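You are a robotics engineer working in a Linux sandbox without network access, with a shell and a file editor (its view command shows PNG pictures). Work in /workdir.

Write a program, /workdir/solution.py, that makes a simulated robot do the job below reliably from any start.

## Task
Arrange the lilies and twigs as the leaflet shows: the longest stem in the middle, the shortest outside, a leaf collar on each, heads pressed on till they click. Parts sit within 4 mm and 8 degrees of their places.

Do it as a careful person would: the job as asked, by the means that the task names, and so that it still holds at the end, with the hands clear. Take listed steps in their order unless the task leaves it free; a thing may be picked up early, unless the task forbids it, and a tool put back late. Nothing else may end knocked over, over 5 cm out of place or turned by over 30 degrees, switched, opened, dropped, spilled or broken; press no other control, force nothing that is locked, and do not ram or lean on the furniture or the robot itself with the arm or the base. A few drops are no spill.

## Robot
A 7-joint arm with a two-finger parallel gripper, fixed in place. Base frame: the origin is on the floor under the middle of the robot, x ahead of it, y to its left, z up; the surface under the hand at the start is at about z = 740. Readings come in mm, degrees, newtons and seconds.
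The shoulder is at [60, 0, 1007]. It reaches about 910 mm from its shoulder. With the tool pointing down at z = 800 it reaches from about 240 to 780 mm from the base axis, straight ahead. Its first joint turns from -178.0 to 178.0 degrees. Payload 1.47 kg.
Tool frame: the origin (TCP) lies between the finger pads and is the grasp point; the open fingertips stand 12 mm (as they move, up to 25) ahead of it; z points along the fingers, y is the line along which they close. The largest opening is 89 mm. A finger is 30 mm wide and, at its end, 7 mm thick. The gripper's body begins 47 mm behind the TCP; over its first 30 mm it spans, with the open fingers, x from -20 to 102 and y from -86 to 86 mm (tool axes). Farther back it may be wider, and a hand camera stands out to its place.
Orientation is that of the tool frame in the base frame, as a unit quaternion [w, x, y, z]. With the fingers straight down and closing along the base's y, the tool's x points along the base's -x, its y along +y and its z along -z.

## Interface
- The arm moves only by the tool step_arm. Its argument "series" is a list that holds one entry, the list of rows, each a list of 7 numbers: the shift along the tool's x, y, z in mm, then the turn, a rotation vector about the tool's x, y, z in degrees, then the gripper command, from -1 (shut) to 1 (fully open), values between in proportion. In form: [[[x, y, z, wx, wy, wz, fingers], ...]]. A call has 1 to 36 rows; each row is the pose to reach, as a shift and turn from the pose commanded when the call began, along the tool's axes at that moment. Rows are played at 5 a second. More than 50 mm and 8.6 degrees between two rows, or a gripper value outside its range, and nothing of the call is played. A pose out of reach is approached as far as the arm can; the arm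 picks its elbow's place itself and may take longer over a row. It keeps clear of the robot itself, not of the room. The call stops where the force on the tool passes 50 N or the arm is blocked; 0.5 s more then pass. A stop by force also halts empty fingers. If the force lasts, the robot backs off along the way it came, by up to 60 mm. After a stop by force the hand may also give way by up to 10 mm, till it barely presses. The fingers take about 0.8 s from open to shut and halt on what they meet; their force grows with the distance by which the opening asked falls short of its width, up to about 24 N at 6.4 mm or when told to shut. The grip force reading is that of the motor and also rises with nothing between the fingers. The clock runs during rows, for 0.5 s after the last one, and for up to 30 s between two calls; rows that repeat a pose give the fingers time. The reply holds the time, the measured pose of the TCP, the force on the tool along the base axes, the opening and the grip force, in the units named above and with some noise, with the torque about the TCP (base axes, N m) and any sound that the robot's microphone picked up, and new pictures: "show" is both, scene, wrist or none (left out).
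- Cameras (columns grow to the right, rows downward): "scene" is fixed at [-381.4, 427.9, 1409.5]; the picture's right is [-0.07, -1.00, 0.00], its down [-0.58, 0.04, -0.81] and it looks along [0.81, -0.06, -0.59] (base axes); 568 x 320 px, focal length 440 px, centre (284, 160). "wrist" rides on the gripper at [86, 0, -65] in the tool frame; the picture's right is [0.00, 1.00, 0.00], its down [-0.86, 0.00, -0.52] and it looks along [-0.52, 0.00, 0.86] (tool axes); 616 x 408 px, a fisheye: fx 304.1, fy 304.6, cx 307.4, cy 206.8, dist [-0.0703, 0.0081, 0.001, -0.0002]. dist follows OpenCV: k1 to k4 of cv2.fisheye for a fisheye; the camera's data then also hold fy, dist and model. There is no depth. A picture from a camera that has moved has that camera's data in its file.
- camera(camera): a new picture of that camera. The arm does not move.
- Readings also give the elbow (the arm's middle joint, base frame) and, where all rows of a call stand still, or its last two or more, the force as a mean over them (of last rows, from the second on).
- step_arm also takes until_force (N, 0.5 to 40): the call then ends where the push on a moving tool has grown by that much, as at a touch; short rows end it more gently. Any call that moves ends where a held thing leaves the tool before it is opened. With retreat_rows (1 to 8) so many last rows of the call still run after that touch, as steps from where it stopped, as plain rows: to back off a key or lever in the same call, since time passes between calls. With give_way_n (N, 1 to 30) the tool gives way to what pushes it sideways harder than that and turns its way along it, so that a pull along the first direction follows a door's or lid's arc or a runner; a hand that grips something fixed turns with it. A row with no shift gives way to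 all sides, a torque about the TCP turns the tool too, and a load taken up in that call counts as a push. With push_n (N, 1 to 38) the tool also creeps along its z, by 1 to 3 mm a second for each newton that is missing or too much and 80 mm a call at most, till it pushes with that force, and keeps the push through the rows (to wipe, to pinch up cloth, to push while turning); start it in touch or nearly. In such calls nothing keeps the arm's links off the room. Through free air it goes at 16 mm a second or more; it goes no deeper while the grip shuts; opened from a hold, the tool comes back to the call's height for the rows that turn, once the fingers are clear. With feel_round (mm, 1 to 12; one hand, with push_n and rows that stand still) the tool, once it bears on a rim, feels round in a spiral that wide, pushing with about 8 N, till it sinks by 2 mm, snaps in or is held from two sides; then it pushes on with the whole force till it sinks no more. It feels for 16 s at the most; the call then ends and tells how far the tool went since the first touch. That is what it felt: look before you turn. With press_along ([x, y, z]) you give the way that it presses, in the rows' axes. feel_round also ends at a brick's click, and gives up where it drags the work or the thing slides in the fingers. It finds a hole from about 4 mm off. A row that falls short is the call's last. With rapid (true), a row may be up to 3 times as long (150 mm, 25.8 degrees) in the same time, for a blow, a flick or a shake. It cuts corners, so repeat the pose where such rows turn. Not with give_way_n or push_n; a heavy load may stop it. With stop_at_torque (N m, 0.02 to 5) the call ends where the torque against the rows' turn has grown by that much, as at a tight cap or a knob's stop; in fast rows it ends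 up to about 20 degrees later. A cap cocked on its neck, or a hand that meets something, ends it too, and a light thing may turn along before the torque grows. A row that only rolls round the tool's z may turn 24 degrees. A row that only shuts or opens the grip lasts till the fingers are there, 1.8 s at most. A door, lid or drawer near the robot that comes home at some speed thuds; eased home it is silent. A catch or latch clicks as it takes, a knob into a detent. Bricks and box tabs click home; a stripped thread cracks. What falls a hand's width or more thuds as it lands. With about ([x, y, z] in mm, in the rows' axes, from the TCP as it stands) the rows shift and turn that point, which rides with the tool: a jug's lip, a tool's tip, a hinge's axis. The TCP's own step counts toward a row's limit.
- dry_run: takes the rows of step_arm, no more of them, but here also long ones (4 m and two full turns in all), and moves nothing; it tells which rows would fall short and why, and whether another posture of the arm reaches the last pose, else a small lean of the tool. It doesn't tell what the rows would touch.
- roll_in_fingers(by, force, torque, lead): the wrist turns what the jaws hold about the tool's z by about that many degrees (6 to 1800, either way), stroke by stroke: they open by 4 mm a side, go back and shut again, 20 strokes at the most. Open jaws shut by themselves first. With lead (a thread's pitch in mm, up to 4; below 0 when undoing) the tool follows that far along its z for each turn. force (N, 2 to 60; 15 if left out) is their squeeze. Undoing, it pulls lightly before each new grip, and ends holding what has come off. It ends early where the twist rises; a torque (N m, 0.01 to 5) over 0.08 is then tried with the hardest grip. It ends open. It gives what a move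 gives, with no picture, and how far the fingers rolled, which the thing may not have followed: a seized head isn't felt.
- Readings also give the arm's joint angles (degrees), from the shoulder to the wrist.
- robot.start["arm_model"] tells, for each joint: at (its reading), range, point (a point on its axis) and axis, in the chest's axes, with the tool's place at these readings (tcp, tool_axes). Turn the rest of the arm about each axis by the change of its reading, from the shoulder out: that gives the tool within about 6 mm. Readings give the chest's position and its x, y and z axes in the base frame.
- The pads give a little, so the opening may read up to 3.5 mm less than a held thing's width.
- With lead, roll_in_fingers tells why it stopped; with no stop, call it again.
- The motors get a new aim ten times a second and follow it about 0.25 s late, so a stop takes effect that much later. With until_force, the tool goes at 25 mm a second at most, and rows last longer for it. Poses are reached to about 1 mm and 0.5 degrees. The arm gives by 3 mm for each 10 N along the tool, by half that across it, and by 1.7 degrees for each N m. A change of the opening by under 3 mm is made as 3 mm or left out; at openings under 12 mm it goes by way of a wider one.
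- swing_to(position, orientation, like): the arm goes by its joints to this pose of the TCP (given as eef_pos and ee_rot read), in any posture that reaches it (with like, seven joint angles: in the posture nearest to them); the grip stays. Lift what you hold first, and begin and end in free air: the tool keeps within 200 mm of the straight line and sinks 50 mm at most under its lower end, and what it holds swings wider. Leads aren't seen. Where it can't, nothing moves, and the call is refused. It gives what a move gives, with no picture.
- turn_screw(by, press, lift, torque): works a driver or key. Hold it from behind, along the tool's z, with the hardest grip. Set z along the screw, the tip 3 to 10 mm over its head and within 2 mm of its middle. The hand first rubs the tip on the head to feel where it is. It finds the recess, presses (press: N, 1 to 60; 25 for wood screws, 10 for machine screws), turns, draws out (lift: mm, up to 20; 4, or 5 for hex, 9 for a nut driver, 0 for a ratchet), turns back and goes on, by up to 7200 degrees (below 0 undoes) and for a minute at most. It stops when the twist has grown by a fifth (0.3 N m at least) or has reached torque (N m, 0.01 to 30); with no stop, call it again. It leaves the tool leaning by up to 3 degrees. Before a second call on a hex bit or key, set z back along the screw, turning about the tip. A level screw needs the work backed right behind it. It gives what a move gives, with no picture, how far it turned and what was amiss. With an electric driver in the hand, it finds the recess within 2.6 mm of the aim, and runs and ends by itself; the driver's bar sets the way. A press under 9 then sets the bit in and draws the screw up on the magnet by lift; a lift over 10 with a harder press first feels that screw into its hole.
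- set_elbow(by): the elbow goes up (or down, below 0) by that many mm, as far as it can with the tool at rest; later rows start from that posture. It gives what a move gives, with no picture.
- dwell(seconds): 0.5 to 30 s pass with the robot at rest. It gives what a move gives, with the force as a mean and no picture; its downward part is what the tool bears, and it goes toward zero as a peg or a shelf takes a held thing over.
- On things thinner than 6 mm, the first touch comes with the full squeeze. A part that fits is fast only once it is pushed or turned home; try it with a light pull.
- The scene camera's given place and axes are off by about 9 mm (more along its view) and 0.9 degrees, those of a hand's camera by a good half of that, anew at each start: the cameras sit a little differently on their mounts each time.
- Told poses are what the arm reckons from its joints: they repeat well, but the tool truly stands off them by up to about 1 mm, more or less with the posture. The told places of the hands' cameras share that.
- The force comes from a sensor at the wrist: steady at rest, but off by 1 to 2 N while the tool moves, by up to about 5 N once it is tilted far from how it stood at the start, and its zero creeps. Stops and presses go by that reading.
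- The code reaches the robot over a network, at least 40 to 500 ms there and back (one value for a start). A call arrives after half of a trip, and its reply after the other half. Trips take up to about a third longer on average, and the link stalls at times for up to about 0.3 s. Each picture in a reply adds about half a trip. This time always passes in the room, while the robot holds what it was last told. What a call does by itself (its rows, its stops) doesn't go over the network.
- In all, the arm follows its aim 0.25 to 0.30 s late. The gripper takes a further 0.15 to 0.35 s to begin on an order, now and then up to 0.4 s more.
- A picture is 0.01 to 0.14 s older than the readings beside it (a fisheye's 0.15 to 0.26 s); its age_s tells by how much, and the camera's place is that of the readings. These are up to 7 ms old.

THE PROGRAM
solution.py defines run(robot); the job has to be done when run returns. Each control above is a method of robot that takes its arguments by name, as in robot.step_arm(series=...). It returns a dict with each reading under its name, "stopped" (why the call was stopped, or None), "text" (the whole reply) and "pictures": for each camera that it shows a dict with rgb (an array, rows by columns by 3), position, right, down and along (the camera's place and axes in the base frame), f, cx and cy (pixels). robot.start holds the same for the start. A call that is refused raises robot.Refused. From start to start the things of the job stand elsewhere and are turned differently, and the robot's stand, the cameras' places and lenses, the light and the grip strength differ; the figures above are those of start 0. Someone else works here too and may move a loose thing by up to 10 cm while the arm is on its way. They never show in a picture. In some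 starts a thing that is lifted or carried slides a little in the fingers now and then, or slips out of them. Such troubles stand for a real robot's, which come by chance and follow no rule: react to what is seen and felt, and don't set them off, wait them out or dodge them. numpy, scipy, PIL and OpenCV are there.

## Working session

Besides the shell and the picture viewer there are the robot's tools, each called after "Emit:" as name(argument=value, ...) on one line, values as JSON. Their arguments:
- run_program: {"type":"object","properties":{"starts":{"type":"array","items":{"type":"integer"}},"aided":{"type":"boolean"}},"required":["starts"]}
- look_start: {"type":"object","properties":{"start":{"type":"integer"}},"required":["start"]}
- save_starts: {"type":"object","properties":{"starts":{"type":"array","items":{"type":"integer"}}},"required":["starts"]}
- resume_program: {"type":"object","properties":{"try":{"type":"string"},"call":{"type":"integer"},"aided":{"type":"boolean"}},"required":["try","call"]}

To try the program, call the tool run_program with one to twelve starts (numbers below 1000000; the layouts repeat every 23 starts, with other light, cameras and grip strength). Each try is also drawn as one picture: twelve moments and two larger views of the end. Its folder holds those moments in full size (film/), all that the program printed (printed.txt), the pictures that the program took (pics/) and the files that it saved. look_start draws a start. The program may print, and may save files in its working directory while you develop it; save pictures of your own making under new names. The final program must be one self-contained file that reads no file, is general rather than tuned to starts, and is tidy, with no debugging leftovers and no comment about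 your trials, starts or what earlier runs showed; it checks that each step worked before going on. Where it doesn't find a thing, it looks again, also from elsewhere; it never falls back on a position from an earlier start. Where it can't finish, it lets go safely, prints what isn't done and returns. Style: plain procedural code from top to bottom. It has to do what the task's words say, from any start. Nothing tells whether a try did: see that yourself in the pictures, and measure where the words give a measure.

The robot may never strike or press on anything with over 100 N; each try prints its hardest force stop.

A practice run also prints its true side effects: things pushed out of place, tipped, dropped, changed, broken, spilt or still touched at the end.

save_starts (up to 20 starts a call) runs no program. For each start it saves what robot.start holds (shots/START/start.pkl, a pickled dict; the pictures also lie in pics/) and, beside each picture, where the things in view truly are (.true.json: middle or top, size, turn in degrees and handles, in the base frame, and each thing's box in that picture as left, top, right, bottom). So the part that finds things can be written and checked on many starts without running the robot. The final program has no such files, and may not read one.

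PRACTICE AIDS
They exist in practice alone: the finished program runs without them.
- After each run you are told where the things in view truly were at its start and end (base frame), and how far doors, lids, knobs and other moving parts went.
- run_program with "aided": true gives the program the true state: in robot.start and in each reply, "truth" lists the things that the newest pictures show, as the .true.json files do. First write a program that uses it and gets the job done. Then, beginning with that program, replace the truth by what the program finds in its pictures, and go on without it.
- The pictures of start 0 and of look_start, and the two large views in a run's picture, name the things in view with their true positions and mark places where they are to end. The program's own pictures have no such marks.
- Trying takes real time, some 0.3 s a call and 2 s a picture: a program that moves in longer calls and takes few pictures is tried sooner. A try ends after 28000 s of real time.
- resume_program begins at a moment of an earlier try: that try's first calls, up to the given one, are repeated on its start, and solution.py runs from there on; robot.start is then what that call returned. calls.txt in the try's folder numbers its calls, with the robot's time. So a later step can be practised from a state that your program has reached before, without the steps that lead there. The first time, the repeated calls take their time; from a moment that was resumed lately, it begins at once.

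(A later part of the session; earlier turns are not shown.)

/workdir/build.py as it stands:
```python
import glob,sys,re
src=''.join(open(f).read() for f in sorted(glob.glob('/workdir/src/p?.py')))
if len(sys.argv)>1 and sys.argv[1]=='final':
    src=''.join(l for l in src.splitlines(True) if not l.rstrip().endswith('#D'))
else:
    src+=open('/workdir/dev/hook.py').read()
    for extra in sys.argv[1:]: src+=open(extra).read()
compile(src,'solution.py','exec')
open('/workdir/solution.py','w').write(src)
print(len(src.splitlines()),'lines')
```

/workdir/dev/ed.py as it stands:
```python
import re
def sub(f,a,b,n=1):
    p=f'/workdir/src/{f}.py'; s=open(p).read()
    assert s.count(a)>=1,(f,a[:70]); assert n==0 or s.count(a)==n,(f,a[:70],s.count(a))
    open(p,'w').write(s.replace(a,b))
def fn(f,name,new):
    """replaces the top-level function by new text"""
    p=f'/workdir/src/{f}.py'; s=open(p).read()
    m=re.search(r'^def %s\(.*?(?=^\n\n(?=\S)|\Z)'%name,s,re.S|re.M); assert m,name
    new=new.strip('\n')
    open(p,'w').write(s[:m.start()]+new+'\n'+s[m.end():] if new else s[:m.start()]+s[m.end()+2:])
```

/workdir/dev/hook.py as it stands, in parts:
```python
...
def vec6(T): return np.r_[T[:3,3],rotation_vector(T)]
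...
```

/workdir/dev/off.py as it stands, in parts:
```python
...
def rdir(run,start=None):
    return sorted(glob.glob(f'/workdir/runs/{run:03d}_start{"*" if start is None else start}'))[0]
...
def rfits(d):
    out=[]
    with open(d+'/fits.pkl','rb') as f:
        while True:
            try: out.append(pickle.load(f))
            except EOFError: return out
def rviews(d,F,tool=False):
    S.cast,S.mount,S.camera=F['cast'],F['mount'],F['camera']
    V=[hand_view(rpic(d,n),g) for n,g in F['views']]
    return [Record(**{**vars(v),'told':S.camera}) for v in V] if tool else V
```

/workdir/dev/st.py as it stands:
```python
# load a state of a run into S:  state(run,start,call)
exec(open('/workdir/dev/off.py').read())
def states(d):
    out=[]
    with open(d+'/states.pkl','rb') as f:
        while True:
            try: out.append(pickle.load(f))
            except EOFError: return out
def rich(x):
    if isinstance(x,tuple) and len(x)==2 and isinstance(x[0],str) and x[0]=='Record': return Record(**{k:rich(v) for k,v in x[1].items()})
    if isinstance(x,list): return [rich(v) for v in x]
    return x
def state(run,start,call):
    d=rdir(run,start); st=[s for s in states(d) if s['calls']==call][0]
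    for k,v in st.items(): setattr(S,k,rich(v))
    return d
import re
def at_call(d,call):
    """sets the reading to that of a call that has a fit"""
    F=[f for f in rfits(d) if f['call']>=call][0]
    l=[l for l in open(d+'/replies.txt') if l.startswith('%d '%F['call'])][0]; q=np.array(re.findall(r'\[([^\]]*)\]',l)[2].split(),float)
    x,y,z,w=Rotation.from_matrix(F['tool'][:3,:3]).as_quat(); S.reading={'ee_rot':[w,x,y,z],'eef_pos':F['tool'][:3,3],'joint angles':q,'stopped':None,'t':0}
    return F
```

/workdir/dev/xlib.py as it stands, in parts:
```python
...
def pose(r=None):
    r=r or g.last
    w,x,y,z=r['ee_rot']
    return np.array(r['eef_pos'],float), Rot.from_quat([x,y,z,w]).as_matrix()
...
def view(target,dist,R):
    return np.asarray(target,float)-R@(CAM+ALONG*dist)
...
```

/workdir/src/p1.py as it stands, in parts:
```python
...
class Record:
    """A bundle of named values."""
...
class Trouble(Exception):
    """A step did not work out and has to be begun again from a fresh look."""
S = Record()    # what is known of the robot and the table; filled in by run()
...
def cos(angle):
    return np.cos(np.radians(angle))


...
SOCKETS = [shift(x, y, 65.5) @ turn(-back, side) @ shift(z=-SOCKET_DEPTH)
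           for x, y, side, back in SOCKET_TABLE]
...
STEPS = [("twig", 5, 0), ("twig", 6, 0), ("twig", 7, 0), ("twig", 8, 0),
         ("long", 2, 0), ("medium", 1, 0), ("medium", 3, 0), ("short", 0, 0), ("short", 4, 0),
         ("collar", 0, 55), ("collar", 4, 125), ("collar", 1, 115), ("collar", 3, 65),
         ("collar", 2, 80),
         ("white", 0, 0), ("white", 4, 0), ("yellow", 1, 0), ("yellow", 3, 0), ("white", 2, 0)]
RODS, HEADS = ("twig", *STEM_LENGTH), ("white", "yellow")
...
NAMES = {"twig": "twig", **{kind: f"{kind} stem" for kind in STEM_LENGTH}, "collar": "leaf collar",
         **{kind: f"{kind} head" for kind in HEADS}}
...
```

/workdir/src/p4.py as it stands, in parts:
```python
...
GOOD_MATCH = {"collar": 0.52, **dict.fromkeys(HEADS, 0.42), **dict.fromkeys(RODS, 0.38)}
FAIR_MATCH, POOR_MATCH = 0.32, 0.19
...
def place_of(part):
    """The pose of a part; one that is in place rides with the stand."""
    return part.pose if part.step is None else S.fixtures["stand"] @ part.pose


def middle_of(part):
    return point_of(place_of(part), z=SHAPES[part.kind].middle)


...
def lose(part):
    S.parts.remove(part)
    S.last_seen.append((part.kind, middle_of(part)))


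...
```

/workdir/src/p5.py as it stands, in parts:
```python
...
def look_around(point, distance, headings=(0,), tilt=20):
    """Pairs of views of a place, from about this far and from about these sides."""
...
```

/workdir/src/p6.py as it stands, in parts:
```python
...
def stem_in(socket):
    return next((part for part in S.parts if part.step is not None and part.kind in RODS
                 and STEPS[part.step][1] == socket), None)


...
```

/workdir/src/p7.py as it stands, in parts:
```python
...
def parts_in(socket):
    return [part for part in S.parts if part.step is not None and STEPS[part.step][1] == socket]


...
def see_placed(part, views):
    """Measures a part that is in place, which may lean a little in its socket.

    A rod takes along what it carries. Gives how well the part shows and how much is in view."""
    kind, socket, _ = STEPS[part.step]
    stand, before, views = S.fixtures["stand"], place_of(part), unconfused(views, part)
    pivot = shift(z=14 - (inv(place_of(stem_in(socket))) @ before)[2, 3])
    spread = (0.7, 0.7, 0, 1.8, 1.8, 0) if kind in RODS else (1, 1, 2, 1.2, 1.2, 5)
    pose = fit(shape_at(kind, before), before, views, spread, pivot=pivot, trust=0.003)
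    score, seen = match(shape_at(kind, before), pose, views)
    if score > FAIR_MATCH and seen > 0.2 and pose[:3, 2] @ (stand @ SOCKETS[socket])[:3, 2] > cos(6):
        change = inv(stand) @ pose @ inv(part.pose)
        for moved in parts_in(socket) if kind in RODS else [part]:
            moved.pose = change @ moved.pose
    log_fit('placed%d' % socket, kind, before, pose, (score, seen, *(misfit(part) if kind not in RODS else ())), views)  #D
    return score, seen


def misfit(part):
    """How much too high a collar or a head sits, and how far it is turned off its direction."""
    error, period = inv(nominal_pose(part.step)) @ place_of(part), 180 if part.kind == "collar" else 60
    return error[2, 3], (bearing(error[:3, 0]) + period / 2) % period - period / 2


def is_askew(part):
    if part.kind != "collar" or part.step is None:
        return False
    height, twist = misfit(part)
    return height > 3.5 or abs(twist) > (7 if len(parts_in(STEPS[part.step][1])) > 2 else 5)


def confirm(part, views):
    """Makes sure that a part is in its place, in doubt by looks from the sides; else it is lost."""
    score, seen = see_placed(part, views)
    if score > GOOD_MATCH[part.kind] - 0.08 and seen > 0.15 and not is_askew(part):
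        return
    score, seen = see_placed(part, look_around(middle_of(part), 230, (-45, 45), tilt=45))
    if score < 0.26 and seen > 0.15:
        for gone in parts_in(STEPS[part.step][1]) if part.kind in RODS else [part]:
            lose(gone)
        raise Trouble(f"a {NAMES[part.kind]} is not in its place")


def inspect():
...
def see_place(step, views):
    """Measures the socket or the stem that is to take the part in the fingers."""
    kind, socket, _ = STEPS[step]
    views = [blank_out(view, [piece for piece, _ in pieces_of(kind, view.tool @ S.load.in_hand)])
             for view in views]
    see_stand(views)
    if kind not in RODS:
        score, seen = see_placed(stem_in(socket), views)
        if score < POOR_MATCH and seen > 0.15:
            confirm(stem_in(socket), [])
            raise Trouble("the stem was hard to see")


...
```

```bash
cd /workdir; cat > /tmp/e.py <<'E'
exec(open('/workdir/dev/ed.py').read())
sub('p7','''    A rod takes along what it carries. Gives how well the part shows and how much is in view."""''','''    A rod takes along what it carries. Gives how well the part shows, and whether enough of it
    is in view to judge by."""''')
sub('p7','''    if score > FAIR_MATCH and seen > 0.2 and pose[:3, 2] @ (stand @ SOCKETS[socket])[:3, 2] > cos(6):
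''','''    in_view, upright = seen * len(views) > 0.4, pose[:3, 2] @ (stand @ SOCKETS[socket])[:3, 2] > cos(6)
    if score > FAIR_MATCH and in_view and upright:
''')
sub('p7','''misfit(part) if kind not in RODS else ())), views)  #D
    return score, seen''','''misfit(part) if kind not in RODS else ())), views)  #D
    return score, in_view''')
fn('p7','confirm','''
def confirm(part, views):
    """Makes sure that a part is in its place, in doubt by looks from the sides; else it is lost."""
    score, in_view = see_placed(part, views)
    if score > GOOD_MATCH[part.kind] and in_view and not is_askew(part):
        return
    score, in_view = see_placed(part, look_around(middle_of(part), 230, (-45, 45), tilt=45))
    if score < FAIR_MATCH and in_view:
        for gone in parts_in(STEPS[part.step][1]) if part.kind in RODS else [part]:
            lose(gone)
        raise Trouble(f"a {NAMES[part.kind]} is not in its place")
''')
sub('p7','''        score, seen = see_placed(stem_in(socket), views)
        if score < POOR_MATCH and seen > 0.15:''','''        score, in_view = see_placed(stem_in(socket), views)
        if score < FAIR_MATCH and in_view:''')
E
python /tmp/e.py; python build.py; cat > /tmp/a.py <<'E'
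exec(open('/workdir/dev/st.py').read())
def log_fit(tag,kind,before,after,score,views): print('   new',tag,kind,vec6(inv(before)@after).round(1),np.round(score,2))
d=rdir(21,23); FS=[f for f in rfits(d) if f['tag']=='placed' and f['call']<780]
for F in FS:
    S.table=740; S.fixtures=F['fixtures']; S.parts=[Record(kind=k,pose=p if s is None else inv(S.fixtures['stand'])@p,step=s) for k,p,s in F['parts']]
    V=rviews(d,F); print(F['call'],F['tag'],F['kind'],len(V),vec6(inv(F['before'])@F['after']).round(1),np.round(F['score'],2))
    p=min([p for p in S.parts if p.kind==F['kind']],key=lambda p:norm(place_of(p)[:3,3]-F['before'][:3,3])); p.pose=inv(S.fixtures['stand'])@F['before']
    see_placed(p,V)
E
OMP_NUM_THREADS=1 python /tmp/a.py
```

```text
2251 lines
309 placed collar 2 [ 1.2  0.8  0.2  0.2  0.6 -0.9] [ 0.7   0.83  0.22 -0.88]
   new placed0 collar [ 1.1  0.5  0.3 -0.7  0.8 -0.8] [ 0.89  0.32  0.33 -0.79]
337 placed collar 2 [-0.4  0.2  1.8 -0.6  1.2 -1.2] [ 0.73  0.7   1.78 -1.13]
   new placed4 collar [ 0.2  0.5  0.8 -0.7 -0.4 -1.8] [ 0.93  0.23  0.79 -1.7 ]
364 placed collar 2 [-0.7  0.1  1.3 -0.  -0.6 -0. ] [ 0.75  0.93  1.34 -0.16]
   new placed1 collar [-0.9  0.3  1.3  0.3 -0.6 -0. ] [ 0.87  0.37  1.31 -0.16]
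405 placed collar 2 [-0.1 -0.8  1.2  0.8  0.9 -0.3] [ 0.78  0.75  1.16 -0.11]
   new placed3 collar [ 0.1 -0.9  1.2  0.3  0.4  0.2] [0.82 0.26 1.23 0.35]
448 placed collar 2 [-0.7  3.2  0.1 -2.4 -0.3  9.5] [ 0.21  0.99 -0.    0.25]
   new placed2 collar [ 0.1  0.1 -0.1 -0.1  0.1 -0. ] [ 0.    0.41 -0.    0.25]
454 placed collar 4 [ 0.1 -1.6 -0.2  0.6  0.4 -2.5] [ 0.18  0.97 -0.    0.25]
   new placed2 collar [-0.4  0.6  0.2 -0.3 -0.2  0.1] [ 0.01  0.45 -0.    0.25]
594 placed collar 2 [-1.6  0.6  1.3 -0.6 -0.1  0.5] [0.54 0.89 1.33 0.85]
   new placed2 collar [-0.9  0.8  2.  -0.4 -0.4  1. ] [0.84 0.19 0.   0.33]
622 placed white 2 [ 0.  -1.   0.2 -0.7  0.2  2.7] [0.38 0.82 0.22 2.28]
   new placed0 white [ 0.4 -1.1  0.1  0.4  0.5  1.2] [0.35 0.74 0.15 0.76]
629 placed white 4 [-1.1 -0.5 -0.8  0.7 -0.8 -1.9] [ 0.52  1.   -0.6   0.38]
   new placed0 white [-1.1 -0.7 -0.6  0.5 -0.6 -1.7] [ 0.56  0.7  -0.35  0.58]
658 placed white 2 [-0.4  0.1  0.4 -0.3  0.   0.1] [0.44 0.94 0.44 0.07]
   new placed4 white [-0.1  0.   0.4 -0.2 -0.   1.1] [0.39 0.81 0.39 1.05]
688 placed yellow 2 [ 0.1 -0.1  0.5 -0.1  1.  -0.5] [ 0.69  0.91  0.48 -0.79]
   new placed1 yellow [ 0.7 -0.3  0.4 -0.2  0.6 -0.3] [ 0.73  0.73  0.35 -0.62]
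717 placed yellow 2 [-0.3 -0.2  0.8 -0.7  0.7  1.4] [0.7  0.88 0.77 1.45]
   new placed3 yellow [ 0.   0.2  0.7 -0.3  0.3  1.4] [0.73 0.74 0.67 1.42]
772 placed white 2 [-1.6  1.2  0.   0.1  0.4  0. ] [ 0.35  0.86  0.04 -0.19]
   new placed2 white [-2.6  1.8  0.2 -0.7 -1.1  0.1] [ 0.35  0.75  0.17 -0.1 ]
779 placed white 4 [-0.8  2.5  0.2  2.1 -0.6 -4.8] [ 0.52  0.92  0.27 -4.99]
   new placed2 white [-1.1  0.3  0.9 -0.1 -0.5 -4.6] [ 0.53  0.64  0.91 -4.84]
```

```bash
cd /workdir; cat > /tmp/e.py <<'E'
exec(open('/workdir/dev/ed.py').read())
sub('p7','seen * len(views) > 0.4','seen * len(views) > 0.3')
sub('p7','if score > GOOD_MATCH[part.kind] and in_view and not is_askew(part):','if score > FAIR_MATCH and in_view and not is_askew(part):')
sub('p7','''    if score < FAIR_MATCH and in_view:
        for gone''','''    if score < 0.26 and in_view:
        for gone''')
sub('p7','if score < FAIR_MATCH and in_view:','if score < 0.26 and in_view:')
E
python /tmp/e.py; python build.py
```

```text
2251 lines
```

Emit:
run_program(starts=[26,31,41,48], aided=true)

```text
start 26: the program ran to its end; ended at 1090 s after 371 calls; force stops 0; side effects: none; picture: runs/023_start26/film.png
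truly, at the start (base frame, mm): wooden flower stand middle [457.0, 412.0, 773.0], turned 137.0 degrees; short green stem middle [72.0, 514.0, 796.0], turned -39.0 degrees; green leaf collar middle [277.0, 223.0, 755.0], turned -177.0 degrees; medium green stem middle [109.0, 561.0, 808.0], turned -39.0 degrees; green leaf collar middle [595.0, 401.0, 755.0], turned 133.0 degrees; long green stem middle [156.0, 523.0, 821.0], turned -39.0 degrees; green leaf collar middle [472.0, 237.0, 755.0], turned 174.0 degrees; medium green stem middle [165.0, 439.0, 808.0], turned -39.0 degrees; green leaf collar middle [642.0, 175.0, 767.0], turned -39.0 degrees; short green stem middle [119.0, 476.0, 796.0], turned -39.0 degrees; green leaf collar middle [532.0, 96.0, 767.0], turned 163.0 degrees; brown willow twig middle [170.0, 609.0, 852.0], turned -39.0 degrees; brown willow twig middle [241.0, 553.0, 852.0], turned -39.0 degrees; brown willow twig middle [220.0, 671.0, 852.0], turned -39.0 degrees; brown willow twig middle [290.0, 615.0, 852.0], turned -39.0 degrees; white lily head middle [852.0, 26.0, 755.0], turned 135.0 degrees
truly, at the end (base frame, mm): wooden flower stand middle [517.0, 352.0, 773.0], turned 137.0 degrees; short green stem middle [516.0, 531.0, 746.0], turned -51.0 degrees; green leaf collar middle [277.0, 223.0, 755.0], turned -177.0 degrees; medium green stem middle [480.0, 416.0, 840.0], turned -82.0 degrees; green leaf collar middle [-40.0, 623.0, 755.0], turned -88.0 degrees; long green stem middle [533.0, 368.0, 853.0], turned -67.0 degrees; green leaf collar middle [472.0, 237.0, 755.0], turned 174.0 degrees; medium green stem middle [585.0, 319.0, 840.0], turned -98.0 degrees; green leaf collar middle [642.0, 175.0, 767.0], turned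 -39.0 degrees; short green stem middle [634.0, 273.0, 827.0], turned -113.0 degrees; green leaf collar middle [532.0, 96.0, 767.0], turned 163.0 degrees; brown willow twig middle [517.0, 292.0, 883.0], turned -35.0 degrees; brown willow twig middle [573.0, 240.0, 882.0], turned -20.0 degrees; brown willow twig middle [402.0, 400.0, 882.0], turned 80.0 degrees; brown willow twig middle [458.0, 347.0, 883.0], turned 8.0 degrees; white lily head middle [852.0, 26.0, 755.0], turned 135.0 degrees
Giving up: no short stem can be taken as it lies.
Not done: the short stem at socket 5.
Not done: the leaf collar at socket 1.
Not done: the leaf collar at socket 5.
Not done: the leaf collar at socket 2.
Not done: the leaf collar at socket 4.
Not done: the leaf collar at socket 3.
Not done: the white head at socket 1.
Not done: the white head at socket 5.
Not done: the yellow head at socket 2.
Not done: the yellow head at socket 4.
Not done: the white head at socket 3.

start 31: the program crashed; ended at 1640 s after 562 calls; force stops 0; side effects: lily head3 is still touched; picture: runs/023_start31/film.png
truly, at the start (base frame, mm): wooden flower stand middle [439.0, 297.0, 773.0], turned -142.0 degrees; short green stem middle [159.0, 422.0, 796.0], turned -40.0 degrees; green leaf collar middle [501.0, 80.0, 755.0], turned 53.0 degrees; medium green stem middle [198.0, 468.0, 808.0], turned -40.0 degrees; green leaf collar middle [549.0, 81.0, 747.0], turned 52.0 degrees; long green stem middle [244.0, 430.0, 821.0], turned -40.0 degrees; green leaf collar middle [721.0, -99.0, 767.0], turned -46.0 degrees; medium green stem middle [251.0, 345.0, 808.0], turned -40.0 degrees; green leaf collar middle [425.0, 40.0, 755.0], turned -44.0 degrees; short green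 stem middle [205.0, 384.0, 796.0], turned -40.0 degrees; green leaf collar middle [690.0, -24.0, 767.0], turned -134.0 degrees; brown willow twig middle [259.0, 516.0, 852.0], turned -40.0 degrees; brown willow twig middle [329.0, 458.0, 852.0], turned -40.0 degrees; brown willow twig middle [310.0, 577.0, 852.0], turned -40.0 degrees; brown willow twig middle [380.0, 519.0, 852.0], turned -40.0 degrees; white lily head middle [833.0, 40.0, 767.0], turned -43.0 degrees
truly, at the end (base frame, mm): wooden flower stand middle [439.0, 297.0, 773.0], turned -141.0 degrees; green leaf collar middle [367.0, 267.0, 866.0], turned -76.0 degrees; green leaf collar middle [420.0, 314.0, 891.0], turned -61.0 degrees; long green stem middle [422.0, 314.0, 853.0], turned -63.0 degrees; green leaf collar middle [315.0, 226.0, 840.0], turned 162.0 degrees; medium green stem middle [369.0, 270.0, 840.0], turned -46.0 degrees; green leaf collar middle [484.0, 363.0, 866.0], turned 154.0 degrees; short green stem middle [317.0, 228.0, 827.0], turned -46.0 degrees; brown willow twig middle [375.0, 190.0, 882.0], turned -18.0 degrees; brown willow twig middle [436.0, 237.0, 883.0], turned -23.0 degrees; brown willow twig middle [498.0, 287.0, 883.0], turned -5.0 degrees; brown willow twig middle [558.0, 336.0, 882.0], turned -7.0 degrees; white lily head middle [546.0, 411.0, 895.0], turned 96.0 degrees; yellow lily head middle [488.0, 368.0, 921.0], turned 100.0 degrees; white lily head middle [708.0, 265.0, 755.0], turned -6.0 degrees; yellow lily head middle [339.0, 267.0, 947.0], turned -144.0 degrees
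Traceback (most recent call last):
  File "solution.py", line 2194, in run
    work()
    ~~~~^^
  File "solution.py", line 2142, in work
    if advance(step):
       ~~~~~~~^^^^^^
  File "solution.py", line 2128, in advance
    put(step)
    ~~~^^^^^^
  File "solution.py", line 1991, in put
    plan = line_up(step)
  File "solution.py", line 1928, in line_up
    see_place(step, views)
    ~~~~~~~~~^^^^^^^^^^^^^
  File "solution.py", line 1889, in see_place
    confirm(stem_in(socket), [])
    ~~~~~~~^^^^^^^^^^^^^^^^^^^^^
  File "solution.py", line 1860, in confirm
    score, in_view = see_placed(part, views)
                     ~~~~~~~~~~^^^^^^^^^^^^^
  File "solution.py", line 1834, in see_placed
    pose = fit(shape_at(kind, before), before, views, spread, pivot=pivot, trust=0.003)
  File "solution.py", line 541, in fit
    values = np.hstack([contrast(shape, view, poses, unspun, poses[0], band) for view in views])
ValueError: need at least one array to concatenate

start 41: the program ran to its end; ended at 1876 s after 576 calls; force stops 0; side effects: none; picture: runs/023_start41/film.png
truly, at the start (base frame, mm): wooden flower stand middle [447.0, 410.0, 773.0], turned 46.0 degrees; short green stem middle [69.0, 566.0, 796.0], turned -53.0 degrees; green leaf collar middle [412.0, 185.0, 755.0], turned 126.0 degrees; medium green stem middle [117.0, 602.0, 808.0], turned -53.0 degrees; green leaf collar middle [502.0, 100.0, 767.0], turned 23.0 degrees; long green stem middle [153.0, 554.0, 821.0], turned -53.0 degrees; green leaf collar middle [825.0, 171.0, 755.0], turned 92.0 degrees; medium green stem middle [142.0, 470.0, 808.0], turned -53.0 degrees; green leaf collar middle [794.0, 292.0, 755.0], turned 116.0 degrees; short green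 stem middle [105.0, 518.0, 796.0], turned -53.0 degrees; green leaf collar middle [692.0, 363.0, 755.0], turned 127.0 degrees; brown willow twig middle [188.0, 635.0, 852.0], turned -53.0 degrees; brown willow twig middle [242.0, 563.0, 852.0], turned -53.0 degrees; brown willow twig middle [251.0, 683.0, 852.0], turned -53.0 degrees; brown willow twig middle [306.0, 611.0, 852.0], turned -53.0 degrees; white lily head middle [454.0, 178.0, 755.0], turned -169.0 degrees
truly, at the end (base frame, mm): wooden flower stand middle [446.0, 411.0, 773.0], turned 45.0 degrees; green leaf collar middle [362.0, 295.0, 840.0], turned -78.0 degrees; medium green stem middle [512.0, 447.0, 840.0], turned -100.0 degrees; green leaf collar middle [221.0, 402.0, 755.0], turned 62.0 degrees; long green stem middle [461.0, 398.0, 853.0], turned -82.0 degrees; green leaf collar middle [541.0, 341.0, 755.0], turned -147.0 degrees; medium green stem middle [411.0, 344.0, 840.0], turned -82.0 degrees; green leaf collar middle [307.0, 488.0, 747.0], turned -123.0 degrees; short green stem middle [559.0, 494.0, 827.0], turned -81.0 degrees; green leaf collar middle [441.0, 201.0, 755.0], turned -156.0 degrees; brown willow twig middle [387.0, 416.0, 883.0], turned 12.0 degrees; brown willow twig middle [332.0, 359.0, 882.0], turned 34.0 degrees; brown willow twig middle [497.0, 525.0, 882.0], turned -30.0 degrees; brown willow twig middle [443.0, 471.0, 883.0], turned 18.0 degrees; white lily head middle [-39.0, 661.0, 755.0], turned -22.0 degrees; yellow lily head middle [468.0, 236.0, 755.0], turned 168.0 degrees
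Giving up: a step took too many tries.
Not done: the leaf collar at socket 5.
Not done: the leaf collar at socket 2.
Not done: the leaf collar at socket 4.
Not done: the leaf collar at socket 3.
Not done: the white head at socket 1.
Not done: the white head at socket 5.
Not done: the yellow head at socket 2.
Not done: the yellow head at socket 4.
Not done: the white head at socket 3.

start 48: the program ran to its end; ended at 1202 s after 411 calls; force stops 0; side effects: none; picture: runs/023_start48/film.png
truly, at the start (base frame, mm): wooden flower stand middle [527.0, 343.0, 773.0], turned 164.0 degrees; short green stem middle [98.0, 500.0, 796.0], turned -68.0 degrees; green leaf collar middle [444.0, 187.0, 755.0], turned 164.0 degrees; medium green stem middle [154.0, 522.0, 808.0], turned -68.0 degrees; green leaf collar middle [614.0, -114.0, 749.0], turned 67.0 degrees; long green stem middle [176.0, 466.0, 821.0], turned -68.0 degrees; green leaf collar middle [608.0, -71.0, 767.0], turned 19.0 degrees; medium green stem middle [142.0, 388.0, 808.0], turned -68.0 degrees; green leaf collar middle [435.0, 66.0, 755.0], turned -38.0 degrees; short green stem middle [120.0, 444.0, 796.0], turned -68.0 degrees; green leaf collar middle [858.0, 152.0, 755.0], turned -78.0 degrees; brown willow twig middle [231.0, 534.0, 852.0], turned -69.0 degrees; brown willow twig middle [264.0, 450.0, 852.0], turned -69.0 degrees; brown willow twig middle [304.0, 563.0, 852.0], turned -69.0 degrees; brown willow twig middle [338.0, 480.0, 852.0], turned -69.0 degrees; white lily head middle [887.0, -19.0, 755.0], turned -119.0 degrees
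truly, at the end (base frame, mm): wooden flower stand middle [527.0, 343.0, 773.0], turned 164.0 degrees; green leaf collar middle [669.0, 323.0, 840.0], turned 40.0 degrees; medium green stem middle [601.0, 344.0, 840.0], turned -100.0 degrees; green leaf collar middle [614.0, -119.0, 749.0], turned 64.0 degrees; long green stem middle [533.0, 364.0, 853.0], turned -85.0 degrees; green leaf collar middle [608.0, -82.0, 754.0], turned 45.0 degrees; medium green stem middle [464.0, 384.0, 840.0], turned -100.0 degrees; green leaf collar middle [397.0, 404.0, 840.0], turned 108.0 degrees; short green stem middle [666.0, 325.0, 827.0], turned 6.0 degrees; green leaf collar middle [403.0, 149.0, 747.0], turned -172.0 degrees; brown willow twig middle [402.0, 334.0, 882.0], turned 174.0 degrees; brown willow twig middle [553.0, 288.0, 883.0], turned 153.0 degrees; brown willow twig middle [475.0, 312.0, 883.0], turned 173.0 degrees; brown willow twig middle [625.0, 268.0, 882.0], turned -13.0 degrees; white lily head middle [887.0, -19.0, 755.0], turned -119.0 degrees; yellow lily head middle [79.0, 660.0, 755.0], turned -163.0 degrees
Giving up: there is no free way to the next place.
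Not done: the leaf collar at socket 2.
Not done: the leaf collar at socket 4.
Not done: the leaf collar at socket 3.
Not done: the white head at socket 1.
Not done: the white head at socket 5.
Not done: the yellow head at socket 2.
Not done: the yellow head at socket 4.
Not done: the white head at socket 3.
```

```bash
cd /workdir; for s in 26 31 41 48; do echo "--- $s"; ./sm 23 $s; cat runs/023_start$s/printed.txt; grep "=== step" runs/023_start$s/log.txt | tail -1; done
```

```text
--- 26
world call 28 t 87.5 mount [2.
s0 #28  FIX !the stand has been moved
s0 #38  g14.4
s5 #177  g6.0 e e
s7 #229  g6.0 [240 stopped in row 6: the held thing left the tool; the commanded pose is now the measured] !the short stem slipped out of the fingers
s7 #240  f f f f f GONE-short f f f f f !the short stem has been moved
s8 #271  g6.0 e e e e e !a short stem is not in its place
s8 #319  f !the short stem cannot be taken as it lies
s8 #326  !no short stem can be taken as it lies
s8 #327  f !no short stem can be taken as it lies
s8 #331  f !no short stem can be taken as it lies
s8 #335  f !no short stem can be taken as it lies
s8 #339  f !no short stem can be taken as it lies
s8 #343  f !no short stem can be taken as it lies
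s8 #347  f !no short stem can be taken as it lies
s8 #351  f !no short stem can be taken as it lies
s8 #355  f !no short stem can be taken as it lies
s8 #359  f !no short stem can be taken as it lies
s8 #363  f !no short stem can be taken as it lies
s8 #367  f !no short stem can be taken as it lies
Giving up: no short stem can be taken as it lies.
Not done: the short stem at socket 5.
Not done: the leaf collar at socket 1.
Not done: the leaf collar at socket 5.
Not done: the leaf collar at socket 2.
Not done: the leaf collar at socket 4.
Not done: the leaf collar at socket 3.
Not done: the white head at socket 1.
Not done: the white head at socket 5.
Not done: the yellow head at socket 2.
Not done: the yellow head at socket 4.
Not done: the white head at socket 3.
=== step 8 [('short', 4, 0)] call 367 t 1079 real 725
--- 31
world call 26 t 80.2 mount [-5
s6 #160  g6.0 e e
s12 #318  !the fingers met something on their way to the leaf collar
s13 #361  g84.0
s14 #413  g56.0 e e
s15 #447  !the white head cannot be taken as it lies
s15 #453  !the white head cannot be taken as it lies
s15 #458  g56.0
s17 #537  g56.0
Traceback (most recent call last):
  File "solution.py", line 2194, in run
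    work()
    ~~~~^^
  File "solution.py", line 2142, in work
    if advance(step):
       ~~~~~~~^^^^^^
  File "solution.py", line 2128, in advance
    put(step)
    ~~~^^^^^^
  File "solution.py", line 1991, in put
    plan = line_up(step)
  File "solution.py", line 1928, in line_up
    see_place(step, views)
    ~~~~~~~~~^^^^^^^^^^^^^
  File "solution.py", line 1889, in see_place
    confirm(stem_in(socket), [])
    ~~~~~~~^^^^^^^^^^^^^^^^^^^^^
  File "solution.py", line 1860, in confirm
    score, in_view = see_placed(part, views)
                     ~~~~~~~~~~^^^^^^^^^^^^^
  File "solution.py", line 1834, in see_placed
    pose = fit(shape_at(kind, before), before, views, spread, pivot=pivot, trust=0.003)
  File "solution.py", line 541, in fit
    values = np.hstack([contrast(shape, view, poses, unspun, poses[0], band) for view in views])
ValueError: need at least one array to concatenate
=== step 17 [('yellow', 3, 0)] call 537 t 1577 real 1067
--- 41
world call 22 t 62.6 mount [0.
s0 #22  g49.6
s8 #229  g6.1 e e
s10 #284  g15.7
s10 #304  g14.8 [321 stopped in row 13: the arm was blocked (forearm on something outside); the commanded p]
s10 #323  g15.9
s10 #345  g83.5
s10 #366  g14.5
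s10 #386  g13.9
s10 #406  f f f f ANEW g83.5
s10 #433  g13.9
s10 #455  g14.5
s10 #473  g14.5
s10 #494  g83.5
s10 #512  g14.5
s10 #533  g13.9
s10 #551  g14.5
Giving up: a step took too many tries.
Not done: the leaf collar at socket 5.
Not done: the leaf collar at socket 2.
Not done: the leaf collar at socket 4.
Not done: the leaf collar at socket 3.
Not done: the white head at socket 1.
Not done: the white head at socket 5.
Not done: the yellow head at socket 2.
Not done: the yellow head at socket 4.
Not done: the white head at socket 3.
=== step 10 [('collar', 4, 125)] call 551 t 1790 real 1476
--- 48
world call 28 t 83.0 mount [3.
s0 #28  g56.0
s0 #49  !the arm did not get where it was sent
s0 #51  g6.4 e e e e e e e !the twig does not go in
s0 #90  e e
s1 #106  g6.7 e e
s11 #341  g16.0 !the leaf collar cannot be put down as it is held
s11 #357  !the arm did not get where it was sent
s11 #359 
s11 #370  f f f f f ANEW !the leaf collar cannot be taken as it lies
s11 #373  g3.9 !the fingers did not close on the leaf collar as planned
s11 #384  f f ANEW !the leaf collar cannot be taken as it lies
s11 #388  !there is no free way to the next place
s11 #404  !there is no free way to the next place
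s11 #405  !there is no free way to the next place
s11 #406  !there is no free way to the next place
s11 #407  !there is no free way to the next place
s11 #408  !there is no free way to the next place
s11 #409  !there is no free way to the next place
s11 #410  !there is no free way to the next place
Giving up: there is no free way to the next place.
Not done: the leaf collar at socket 2.
Not done: the leaf collar at socket 4.
Not done: the leaf collar at socket 3.
Not done: the white head at socket 1.
Not done: the white head at socket 5.
Not done: the yellow head at socket 2.
Not done: the yellow head at socket 4.
Not done: the white head at socket 3.
=== step 11 [('collar', 1, 115)] call 410 t 1193 real 859
```

```bash
cd /workdir && ls && wc -l src/* && cat sm lg && ls -d */ | head -50
```

```text
build.py
dev
lg
mont.py
pics
runs
shots
sm
solution.py
src
src_v1
src_v2
start0
tab.py
v
   275 src/p1.py
   280 src/p2.py
   214 src/p3.py
   288 src/p4.py
   369 src/p5.py
   277 src/p6.py
   496 src/p7.py
  2199 total
#!/bin/bash
# sm run start : one-line-per-event summary
f=$(printf "runs/%03d_start%s/log.txt" $1 $2)
awk '/^=== step/{if(l)print l; l="s"$3" #"$(NF-4)" "; next} /^TROUBLE/{l=l" !"substr($0,9,60); next} /^engage/{l=l" e"; next} /^gap/{l=l" g"$2; next} /^gone/{l=l" GONE-"$2; next} /^  found/{l=l" f"; next} /fit anew/{l=l" ANEW"; next} /^  call/{if($0!~/snap/)l=l" ["substr($0,8,90)"]"; next} /^fixture/{l=l" FIX"} /^world/{l=substr($0,1,30)} END{print l}' $f | grep -vE "^s[0-9]+ #[0-9]+  g[0-9.]+ e$"
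#!/bin/bash
# lg run start [from-step [to-step]]
f=$(printf "runs/%03d_start%s/log.txt" $1 $2)
awk -v a=${3:-0} -v b=${4:-${3:-99}} 'BEGIN{s=-1} /^=== step/{s=$3} s>=a&&s<=b' $f | sed 's/array//g; s/np.float64//g; s/  */ /g; s/\[ /[/g' | cut -c1-${W:-165}
dev/
pics/
runs/
shots/
src/
src_v1/
src_v2/
start0/
v/
```

```bash
cd /workdir && cat src/p1*
```

```text
"""Arranges silk lilies and willow twigs in their stand, in the order of the leaflet.

Lengths are in mm and angles in degrees. A pose is a 4 x 4 matrix, in the base frame unless
said otherwise. A part's origin is the middle of its foot and its z runs along its axis.
"""
from contextlib import suppress
from functools import cache

import cv2
import numpy as np
from numpy.linalg import inv, norm
from scipy.optimize import least_squares
from scipy.spatial import cKDTree
from scipy.spatial.transform import Rotation


class Record:
    """A bundle of named values."""

    def __init__(self, **values):
        vars(self).update(values)


class Trouble(Exception):
    """A step did not work out and has to be begun again from a fresh look."""


S = Record()    # what is known of the robot and the table; filled in by run()


# ---------------------------------------------------------------- geometry

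UP = np.array([0.0, 0.0, 1.0])


def unit(v):
    return v / (norm(v, axis=-1, keepdims=True) + 1e-9)


def vectors(x, y, z):
    return np.stack(np.broadcast_arrays(x, y, z), -1).astype(float)


def pose_of(position, axes=np.eye(3)):
    position, axes = np.asarray(position, float), np.asarray(axes, float)
    pose = np.zeros(np.broadcast_shapes(position.shape[:-1], axes.shape[:-2]) + (4, 4))
    pose[..., :3, :3], pose[..., :3, 3], pose[..., 3, 3] = axes, position, 1
    return pose


def shift(x=0, y=0, z=0):
    return pose_of(vectors(x, y, z))


def turn(x=0, y=0, z=0):
    """The rotation by this rotation vector."""
    vector = vectors(x, y, z)
    axes = Rotation.from_rotvec(vector.reshape(-1, 3), degrees=True).as_matrix()
    return pose_of(np.zeros(3), axes.reshape(vector.shape[:-1] + (3, 3)))


def hand_axes(heading, tilt):
    """The tool pointing down, its camera toward the heading, its fingers leaning that way by tilt."""
    return turn(z=heading) @ turn(y=np.negative(tilt)) @ turn(x=180)


def rotation_vector(pose):
    return Rotation.from_matrix(pose[..., :3, :3]).as_rotvec(degrees=True)


def apply(pose, points):
    """Points (n, 3) carried by one pose or by a stack of poses."""
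    return np.asarray(points) @ np.swapaxes(pose[..., :3, :3], -1, -2) + pose[..., None, :3, 3]


def point_of(pose, x=0, y=0, z=0):
    return pose[..., :3, :3] @ np.array([x, y, z], float) + pose[..., :3, 3]


def between(a, b, shares):
    """Poses on the straight way from a to b."""
    way = inv(a) @ b
    shares = np.asarray(shares, float)[:, None]
    return a @ pose_of(shares * way[:3, 3]) @ turn(*(shares * rotation_vector(way)).T)


def apart(a, b):
    """The distance and the angle between two poses."""
    way = inv(a) @ b
    return norm(way[..., :3, 3], axis=-1), norm(rotation_vector(way), axis=-1)


def bearing(v):
    return np.degrees(np.arctan2(v[..., 1], v[..., 0]))


def cos(angle):
    return np.cos(np.radians(angle))


def sin(angle):
    return np.sin(np.radians(angle))


def combinations(*values):
    """Every combination of the values, as one flat array for each argument."""
    return [a.ravel() for a in np.meshgrid(*values, indexing="ij")]


def ramp(value, zero, one):
    return np.clip((value - zero) / (one - zero), 0, 1)


# ---------------------------------------------------------------- the parts and the fixtures

TABLE, GREEN, PLANT, WHITE, YELLOW, BRASS, WOOD, BARK, THING, LIGHT = range(10)    # colour classes

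STEM_LENGTH = {"long": 150, "medium": 125, "short": 100}
TWIG_LENGTH = 209.5
BUD_HEIGHTS = np.array([71, 91, 107, 122, 140, 156, 172, 190, 206])
BUD_ANGLES = 137.5 * np.arange(9)
SOCKET_DEPTH, RACK_DEPTH = 27.5, 30
COLLAR_DROP = 52      # a collar rests this far under the top of its stem
HEAD_DEPTH = 12.5     # a head has clicked when the stem is this deep in it

# The sockets in the stand's frame: x and y of the mouth, then the lean toward x and toward y.
SOCKET_TABLE = [(-132, -22.3, -10, 0), (-66, -22.3, -5, 0), (0, -22.3, 0, 0), (66, -22.3, 5, 0),
                (132, -22.3, 10, 0), (-103, 30.3, -7, 7), (-35, 30.3, -3, 7), (35, 30.3, 3, 7),
                (103, 30.3, 7, 7)]
SOCKETS = [shift(x, y, 65.5) @ turn(-back, side) @ shift(z=-SOCKET_DEPTH)
           for x, y, side, back in SOCKET_TABLE]

# The fixtures' footprints (x and y from, x and y to), their heights, and the pegs of the board.
FOOTPRINTS = {"board": (-120, -140, 120, 140), "rack": (-82, -132, 82, 132),
              "stand": (-165, -52, 165, 52), "leaflet": (-210, 0, 210, 195)}
HEIGHTS = {"board": 12, "rack": 36, "stand": 42, "leaflet": 265}
PEGS = np.array([(x, y, 18) for x, ys in ((70, (-115, -57.5, 0, 57.5, 115)), (-10, (-95, 0, 95)),
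                                          (-95, (-47.5, 47.5))) for y in ys])

# The leaflet's steps: which part goes to which socket, and how it is turned there.
STEPS = [("twig", 5, 0), ("twig", 6, 0), ("twig", 7, 0), ("twig", 8, 0),
         ("long", 2, 0), ("medium", 1, 0), ("medium", 3, 0), ("short", 0, 0), ("short", 4, 0),
         ("collar", 0, 55), ("collar", 4, 125), ("collar", 1, 115), ("collar", 3, 65),
         ("collar", 2, 80),
         ("white", 0, 0), ("white", 4, 0), ("yellow", 1, 0), ("yellow", 3, 0), ("white", 2, 0)]
RODS, HEADS = ("twig", *STEM_LENGTH), ("white", "yellow")
SORTS = {"twig": "twig", **dict.fromkeys(STEM_LENGTH, "stem"), "collar": "collar",
         **dict.fromkeys(HEADS, "head")}
NAMES = {"twig": "twig", **{kind: f"{kind} stem" for kind in STEM_LENGTH}, "collar": "leaf collar",
         **{kind: f"{kind} head" for kind in HEADS}}

# A shape is made of:
#   tubes: bodies of revolution (pose, h0, r0, h1, r1, colour, ends that show against others),
#   rims:  fixed edge points (points, outward directions, colour),
#   balls: spheres (x, y, z, radius) that fill it,
#   patches: convex pieces (corners, colour), for telling what hides what.


def balls_along(profile, pitch=5):
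    heights, radii = np.transpose(profile)
    h = np.linspace(heights[0], heights[-1], int(np.ptp(heights) / pitch) + 2)
    return np.column_stack([0 * h, 0 * h, h, np.interp(h, heights, radii)])


def blade(profile, angles):
    """The edges, their outward directions, the ribs and the strips of leaves round the axis.

    The profile lists radius, height and half width from the root to the tip."""
    r, h, w = np.transpose(profile)
    tip = unit(vectors(r[-1] - r[-2], 0, h[-1] - h[-2]))
    edge = np.vstack([vectors(r, w, h)[:-1], vectors(r, -w, h)[:-1], [[r[-1], 0, h[-1]]]])
    out = np.vstack([[[0, 1, 0]] * (len(r) - 1), [[0, -1, 0]] * (len(r) - 1), [tip]])
    spins = turn(z=angles)
    strips = np.stack([vectors(r, side * w, h)[k:len(r) - 1 + k] for k in (0, 1) for side in (1, -1)], 1)
    return *[apply(spins, p).reshape(-1, 3) for p in (edge, out, vectors(r, 0, h)[:-1])], [
        apply(spin, strip) for spin in spins for strip in strips]


def patches_of(tubes, strips, colour):
    angle = np.arange(0, 360, 30)
    ring = vectors(cos(angle), sin(angle), 0)
    return [(np.vstack([r0 * ring + h0 * UP, r1 * ring + h1 * UP]), shade)
            for _, h0, r0, h1, r1, shade, _ in tubes] + [(strip, colour) for strip in strips]


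def stem_shape(length):
    bead = length - 53
    return Record(tubes=[(np.eye(4), 0, 3, length, 3, GREEN, (0, 1)),
                         (np.eye(4), bead - 2.8, 5.3, bead - 1.2, 5.3, GREEN, (0, 1))], rims=[],
                  balls=np.vstack([balls_along([(3, 3), (length - 2, 3)]), [0, 0, bead - 2, 5.5]]),
                  middle=length / 2, band=2)


def twig_shape():
    buds = vectors(4.8 * cos(BUD_ANGLES), 4.8 * sin(BUD_ANGLES), BUD_HEIGHTS)
    return Record(tubes=[(np.eye(4), 0, 3, TWIG_LENGTH, 2.2, BARK, (0, 1))], rims=[], buds=buds,
                  balls=np.vstack([balls_along([(3, 3), (TWIG_LENGTH - 1, 2.3)]),
                                   np.column_stack([buds, np.full(9, 3.2)])]),
                  middle=TWIG_LENGTH / 2, band=2)


def collar_shape():
    leaf = [(12, 13.7, 5.2), (17, 20, 7.1), (22, 24, 7.3), (27, 27, 6.7), (32, 28.4, 5.3),
            (37, 28.8, 3.2), (41.4, 28.2, 0)]
    edge, out, rib, strips = blade(leaf, [0, 180])
    tubes, fill = [(np.eye(4), 0, 7, 15, 7, GREEN, (0, 1))], np.vstack([edge * [1, 0.7, 1], rib])
    return Record(tubes=tubes, rims=[(edge, out, GREEN)], patches=patches_of(tubes, strips, GREEN),
                  balls=np.vstack([balls_along([(6, 7), (9, 7)]),
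                                   np.column_stack([fill, np.full(len(fill), 2)])]),
                  middle=12, band=2)


def head_shape(colour):
    petal = [(17, 51, 7.8), (19, 56, 8), (22.5, 60, 5.8), (27.4, 61.3, 0)]
    edge, out, rib, strips = blade(petal, np.arange(0, 360, 60))
    tubes = [(np.eye(4), 0, 6.75, 18, 6.75, GREEN, (0,)), (np.eye(4), 18, 7.4, 30.6, 13.4, PLANT, ()),
             (np.eye(4), 30.6, 13.4, 50, 17.9, colour, ())]
    fill = np.vstack([edge, rib])
    return Record(tubes=tubes, rims=[(edge, out, colour)], patches=patches_of(tubes, strips, colour),
                  balls=np.vstack([balls_along([(5, 6.75), (17, 6.75), (31, 12.5), (46, 16.5)]),
                                   np.column_stack([fill, np.full(len(fill), 1.5)])]),
                  middle=30, band=2)


def block_shape(length, width, height, colour, corner=0):
    """A block on the table, known by its upright sides."""
    x, y = np.linspace(-1, 1, 14) * (length / 2 - corner - 4), np.linspace(-1, 1, 10) * (
        width / 2 - corner - 4)
    edge = np.vstack([vectors(x, width / 2, 0), vectors(x, -width / 2, 0),
                      vectors(length / 2, y, 0), vectors(-length / 2, y, 0)])
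    out = np.repeat([[0, 1, 0], [0, -1, 0], [1, 0, 0], [-1, 0, 0]], [14, 14, 10, 10], axis=0)
    return Record(tubes=[], rims=[], sides=(edge, out, colour),
                  size=np.array([length, width, height]), middle=0, band=7)


def sockets_shape():
    """Brass tubes, each with a bright lip round a dark hole."""
    angle = np.arange(0, 360, 30)
    ring = vectors(cos(angle), sin(angle), 0)
    lip, out = np.vstack([7 * ring, 4 * ring]) + SOCKET_DEPTH * UP, np.vstack([ring, -ring])
    return Record(tubes=[(socket, 8, 6.3, 23, 6.3, BRASS, ()) for socket in SOCKETS],
                  rims=[(apply(socket, lip), out, LIGHT) for socket in SOCKETS], middle=0, band=1.4)


def stand_shape():
    shape = block_shape(330, 105, 35, WOOD, corner=25)
    shape.tubes = [(socket, 8, 6.3, 25, 6.3, BRASS, ()) for socket in SOCKETS]
    return shape


def leaflet_shape():
    """The leaflet's origin is the middle of its front edge; its face leans back along y."""
    x, rise = np.linspace(-200, 200, 20), np.linspace(10, 250, 12)
    edge = np.vstack([vectors(x, 0, 1), vectors(210, 0.6 * rise, rise),
                      vectors(-210, 0.6 * rise, rise)])
    out = np.repeat([[0, -1, 0], [1, 0, 0], [-1, 0, 0]], [20, 12, 12], axis=0)
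    return Record(tubes=[], rims=[(edge, out, THING)], middle=0, band=8)


SHAPES = {"twig": twig_shape(), "collar": collar_shape(), "white": head_shape(WHITE),
          "yellow": head_shape(YELLOW), "stand": stand_shape(), "leaflet": leaflet_shape(),
          "sockets": sockets_shape(),
          "board": block_shape(240, 280, 12, WOOD), "rack": block_shape(165, 265, 36, WOOD),
          **{name: stem_shape(length) for name, length in STEM_LENGTH.items()}}


@cache
def sunk_shape(kind):
    """What shows of a rod whose foot is in the rack or in a socket."""
    shape, (frame, _, *rest, _) = SHAPES[kind], SHAPES[kind].tubes[0]
    return Record(**{**vars(shape), "tubes": [(frame, RACK_DEPTH + 3, *rest, (1,)), *shape.tubes[1:]]})


def shape_at(kind, pose):
    return sunk_shape(kind) if kind in RODS and pose[2, 2] > 0.9 else SHAPES[kind]
```

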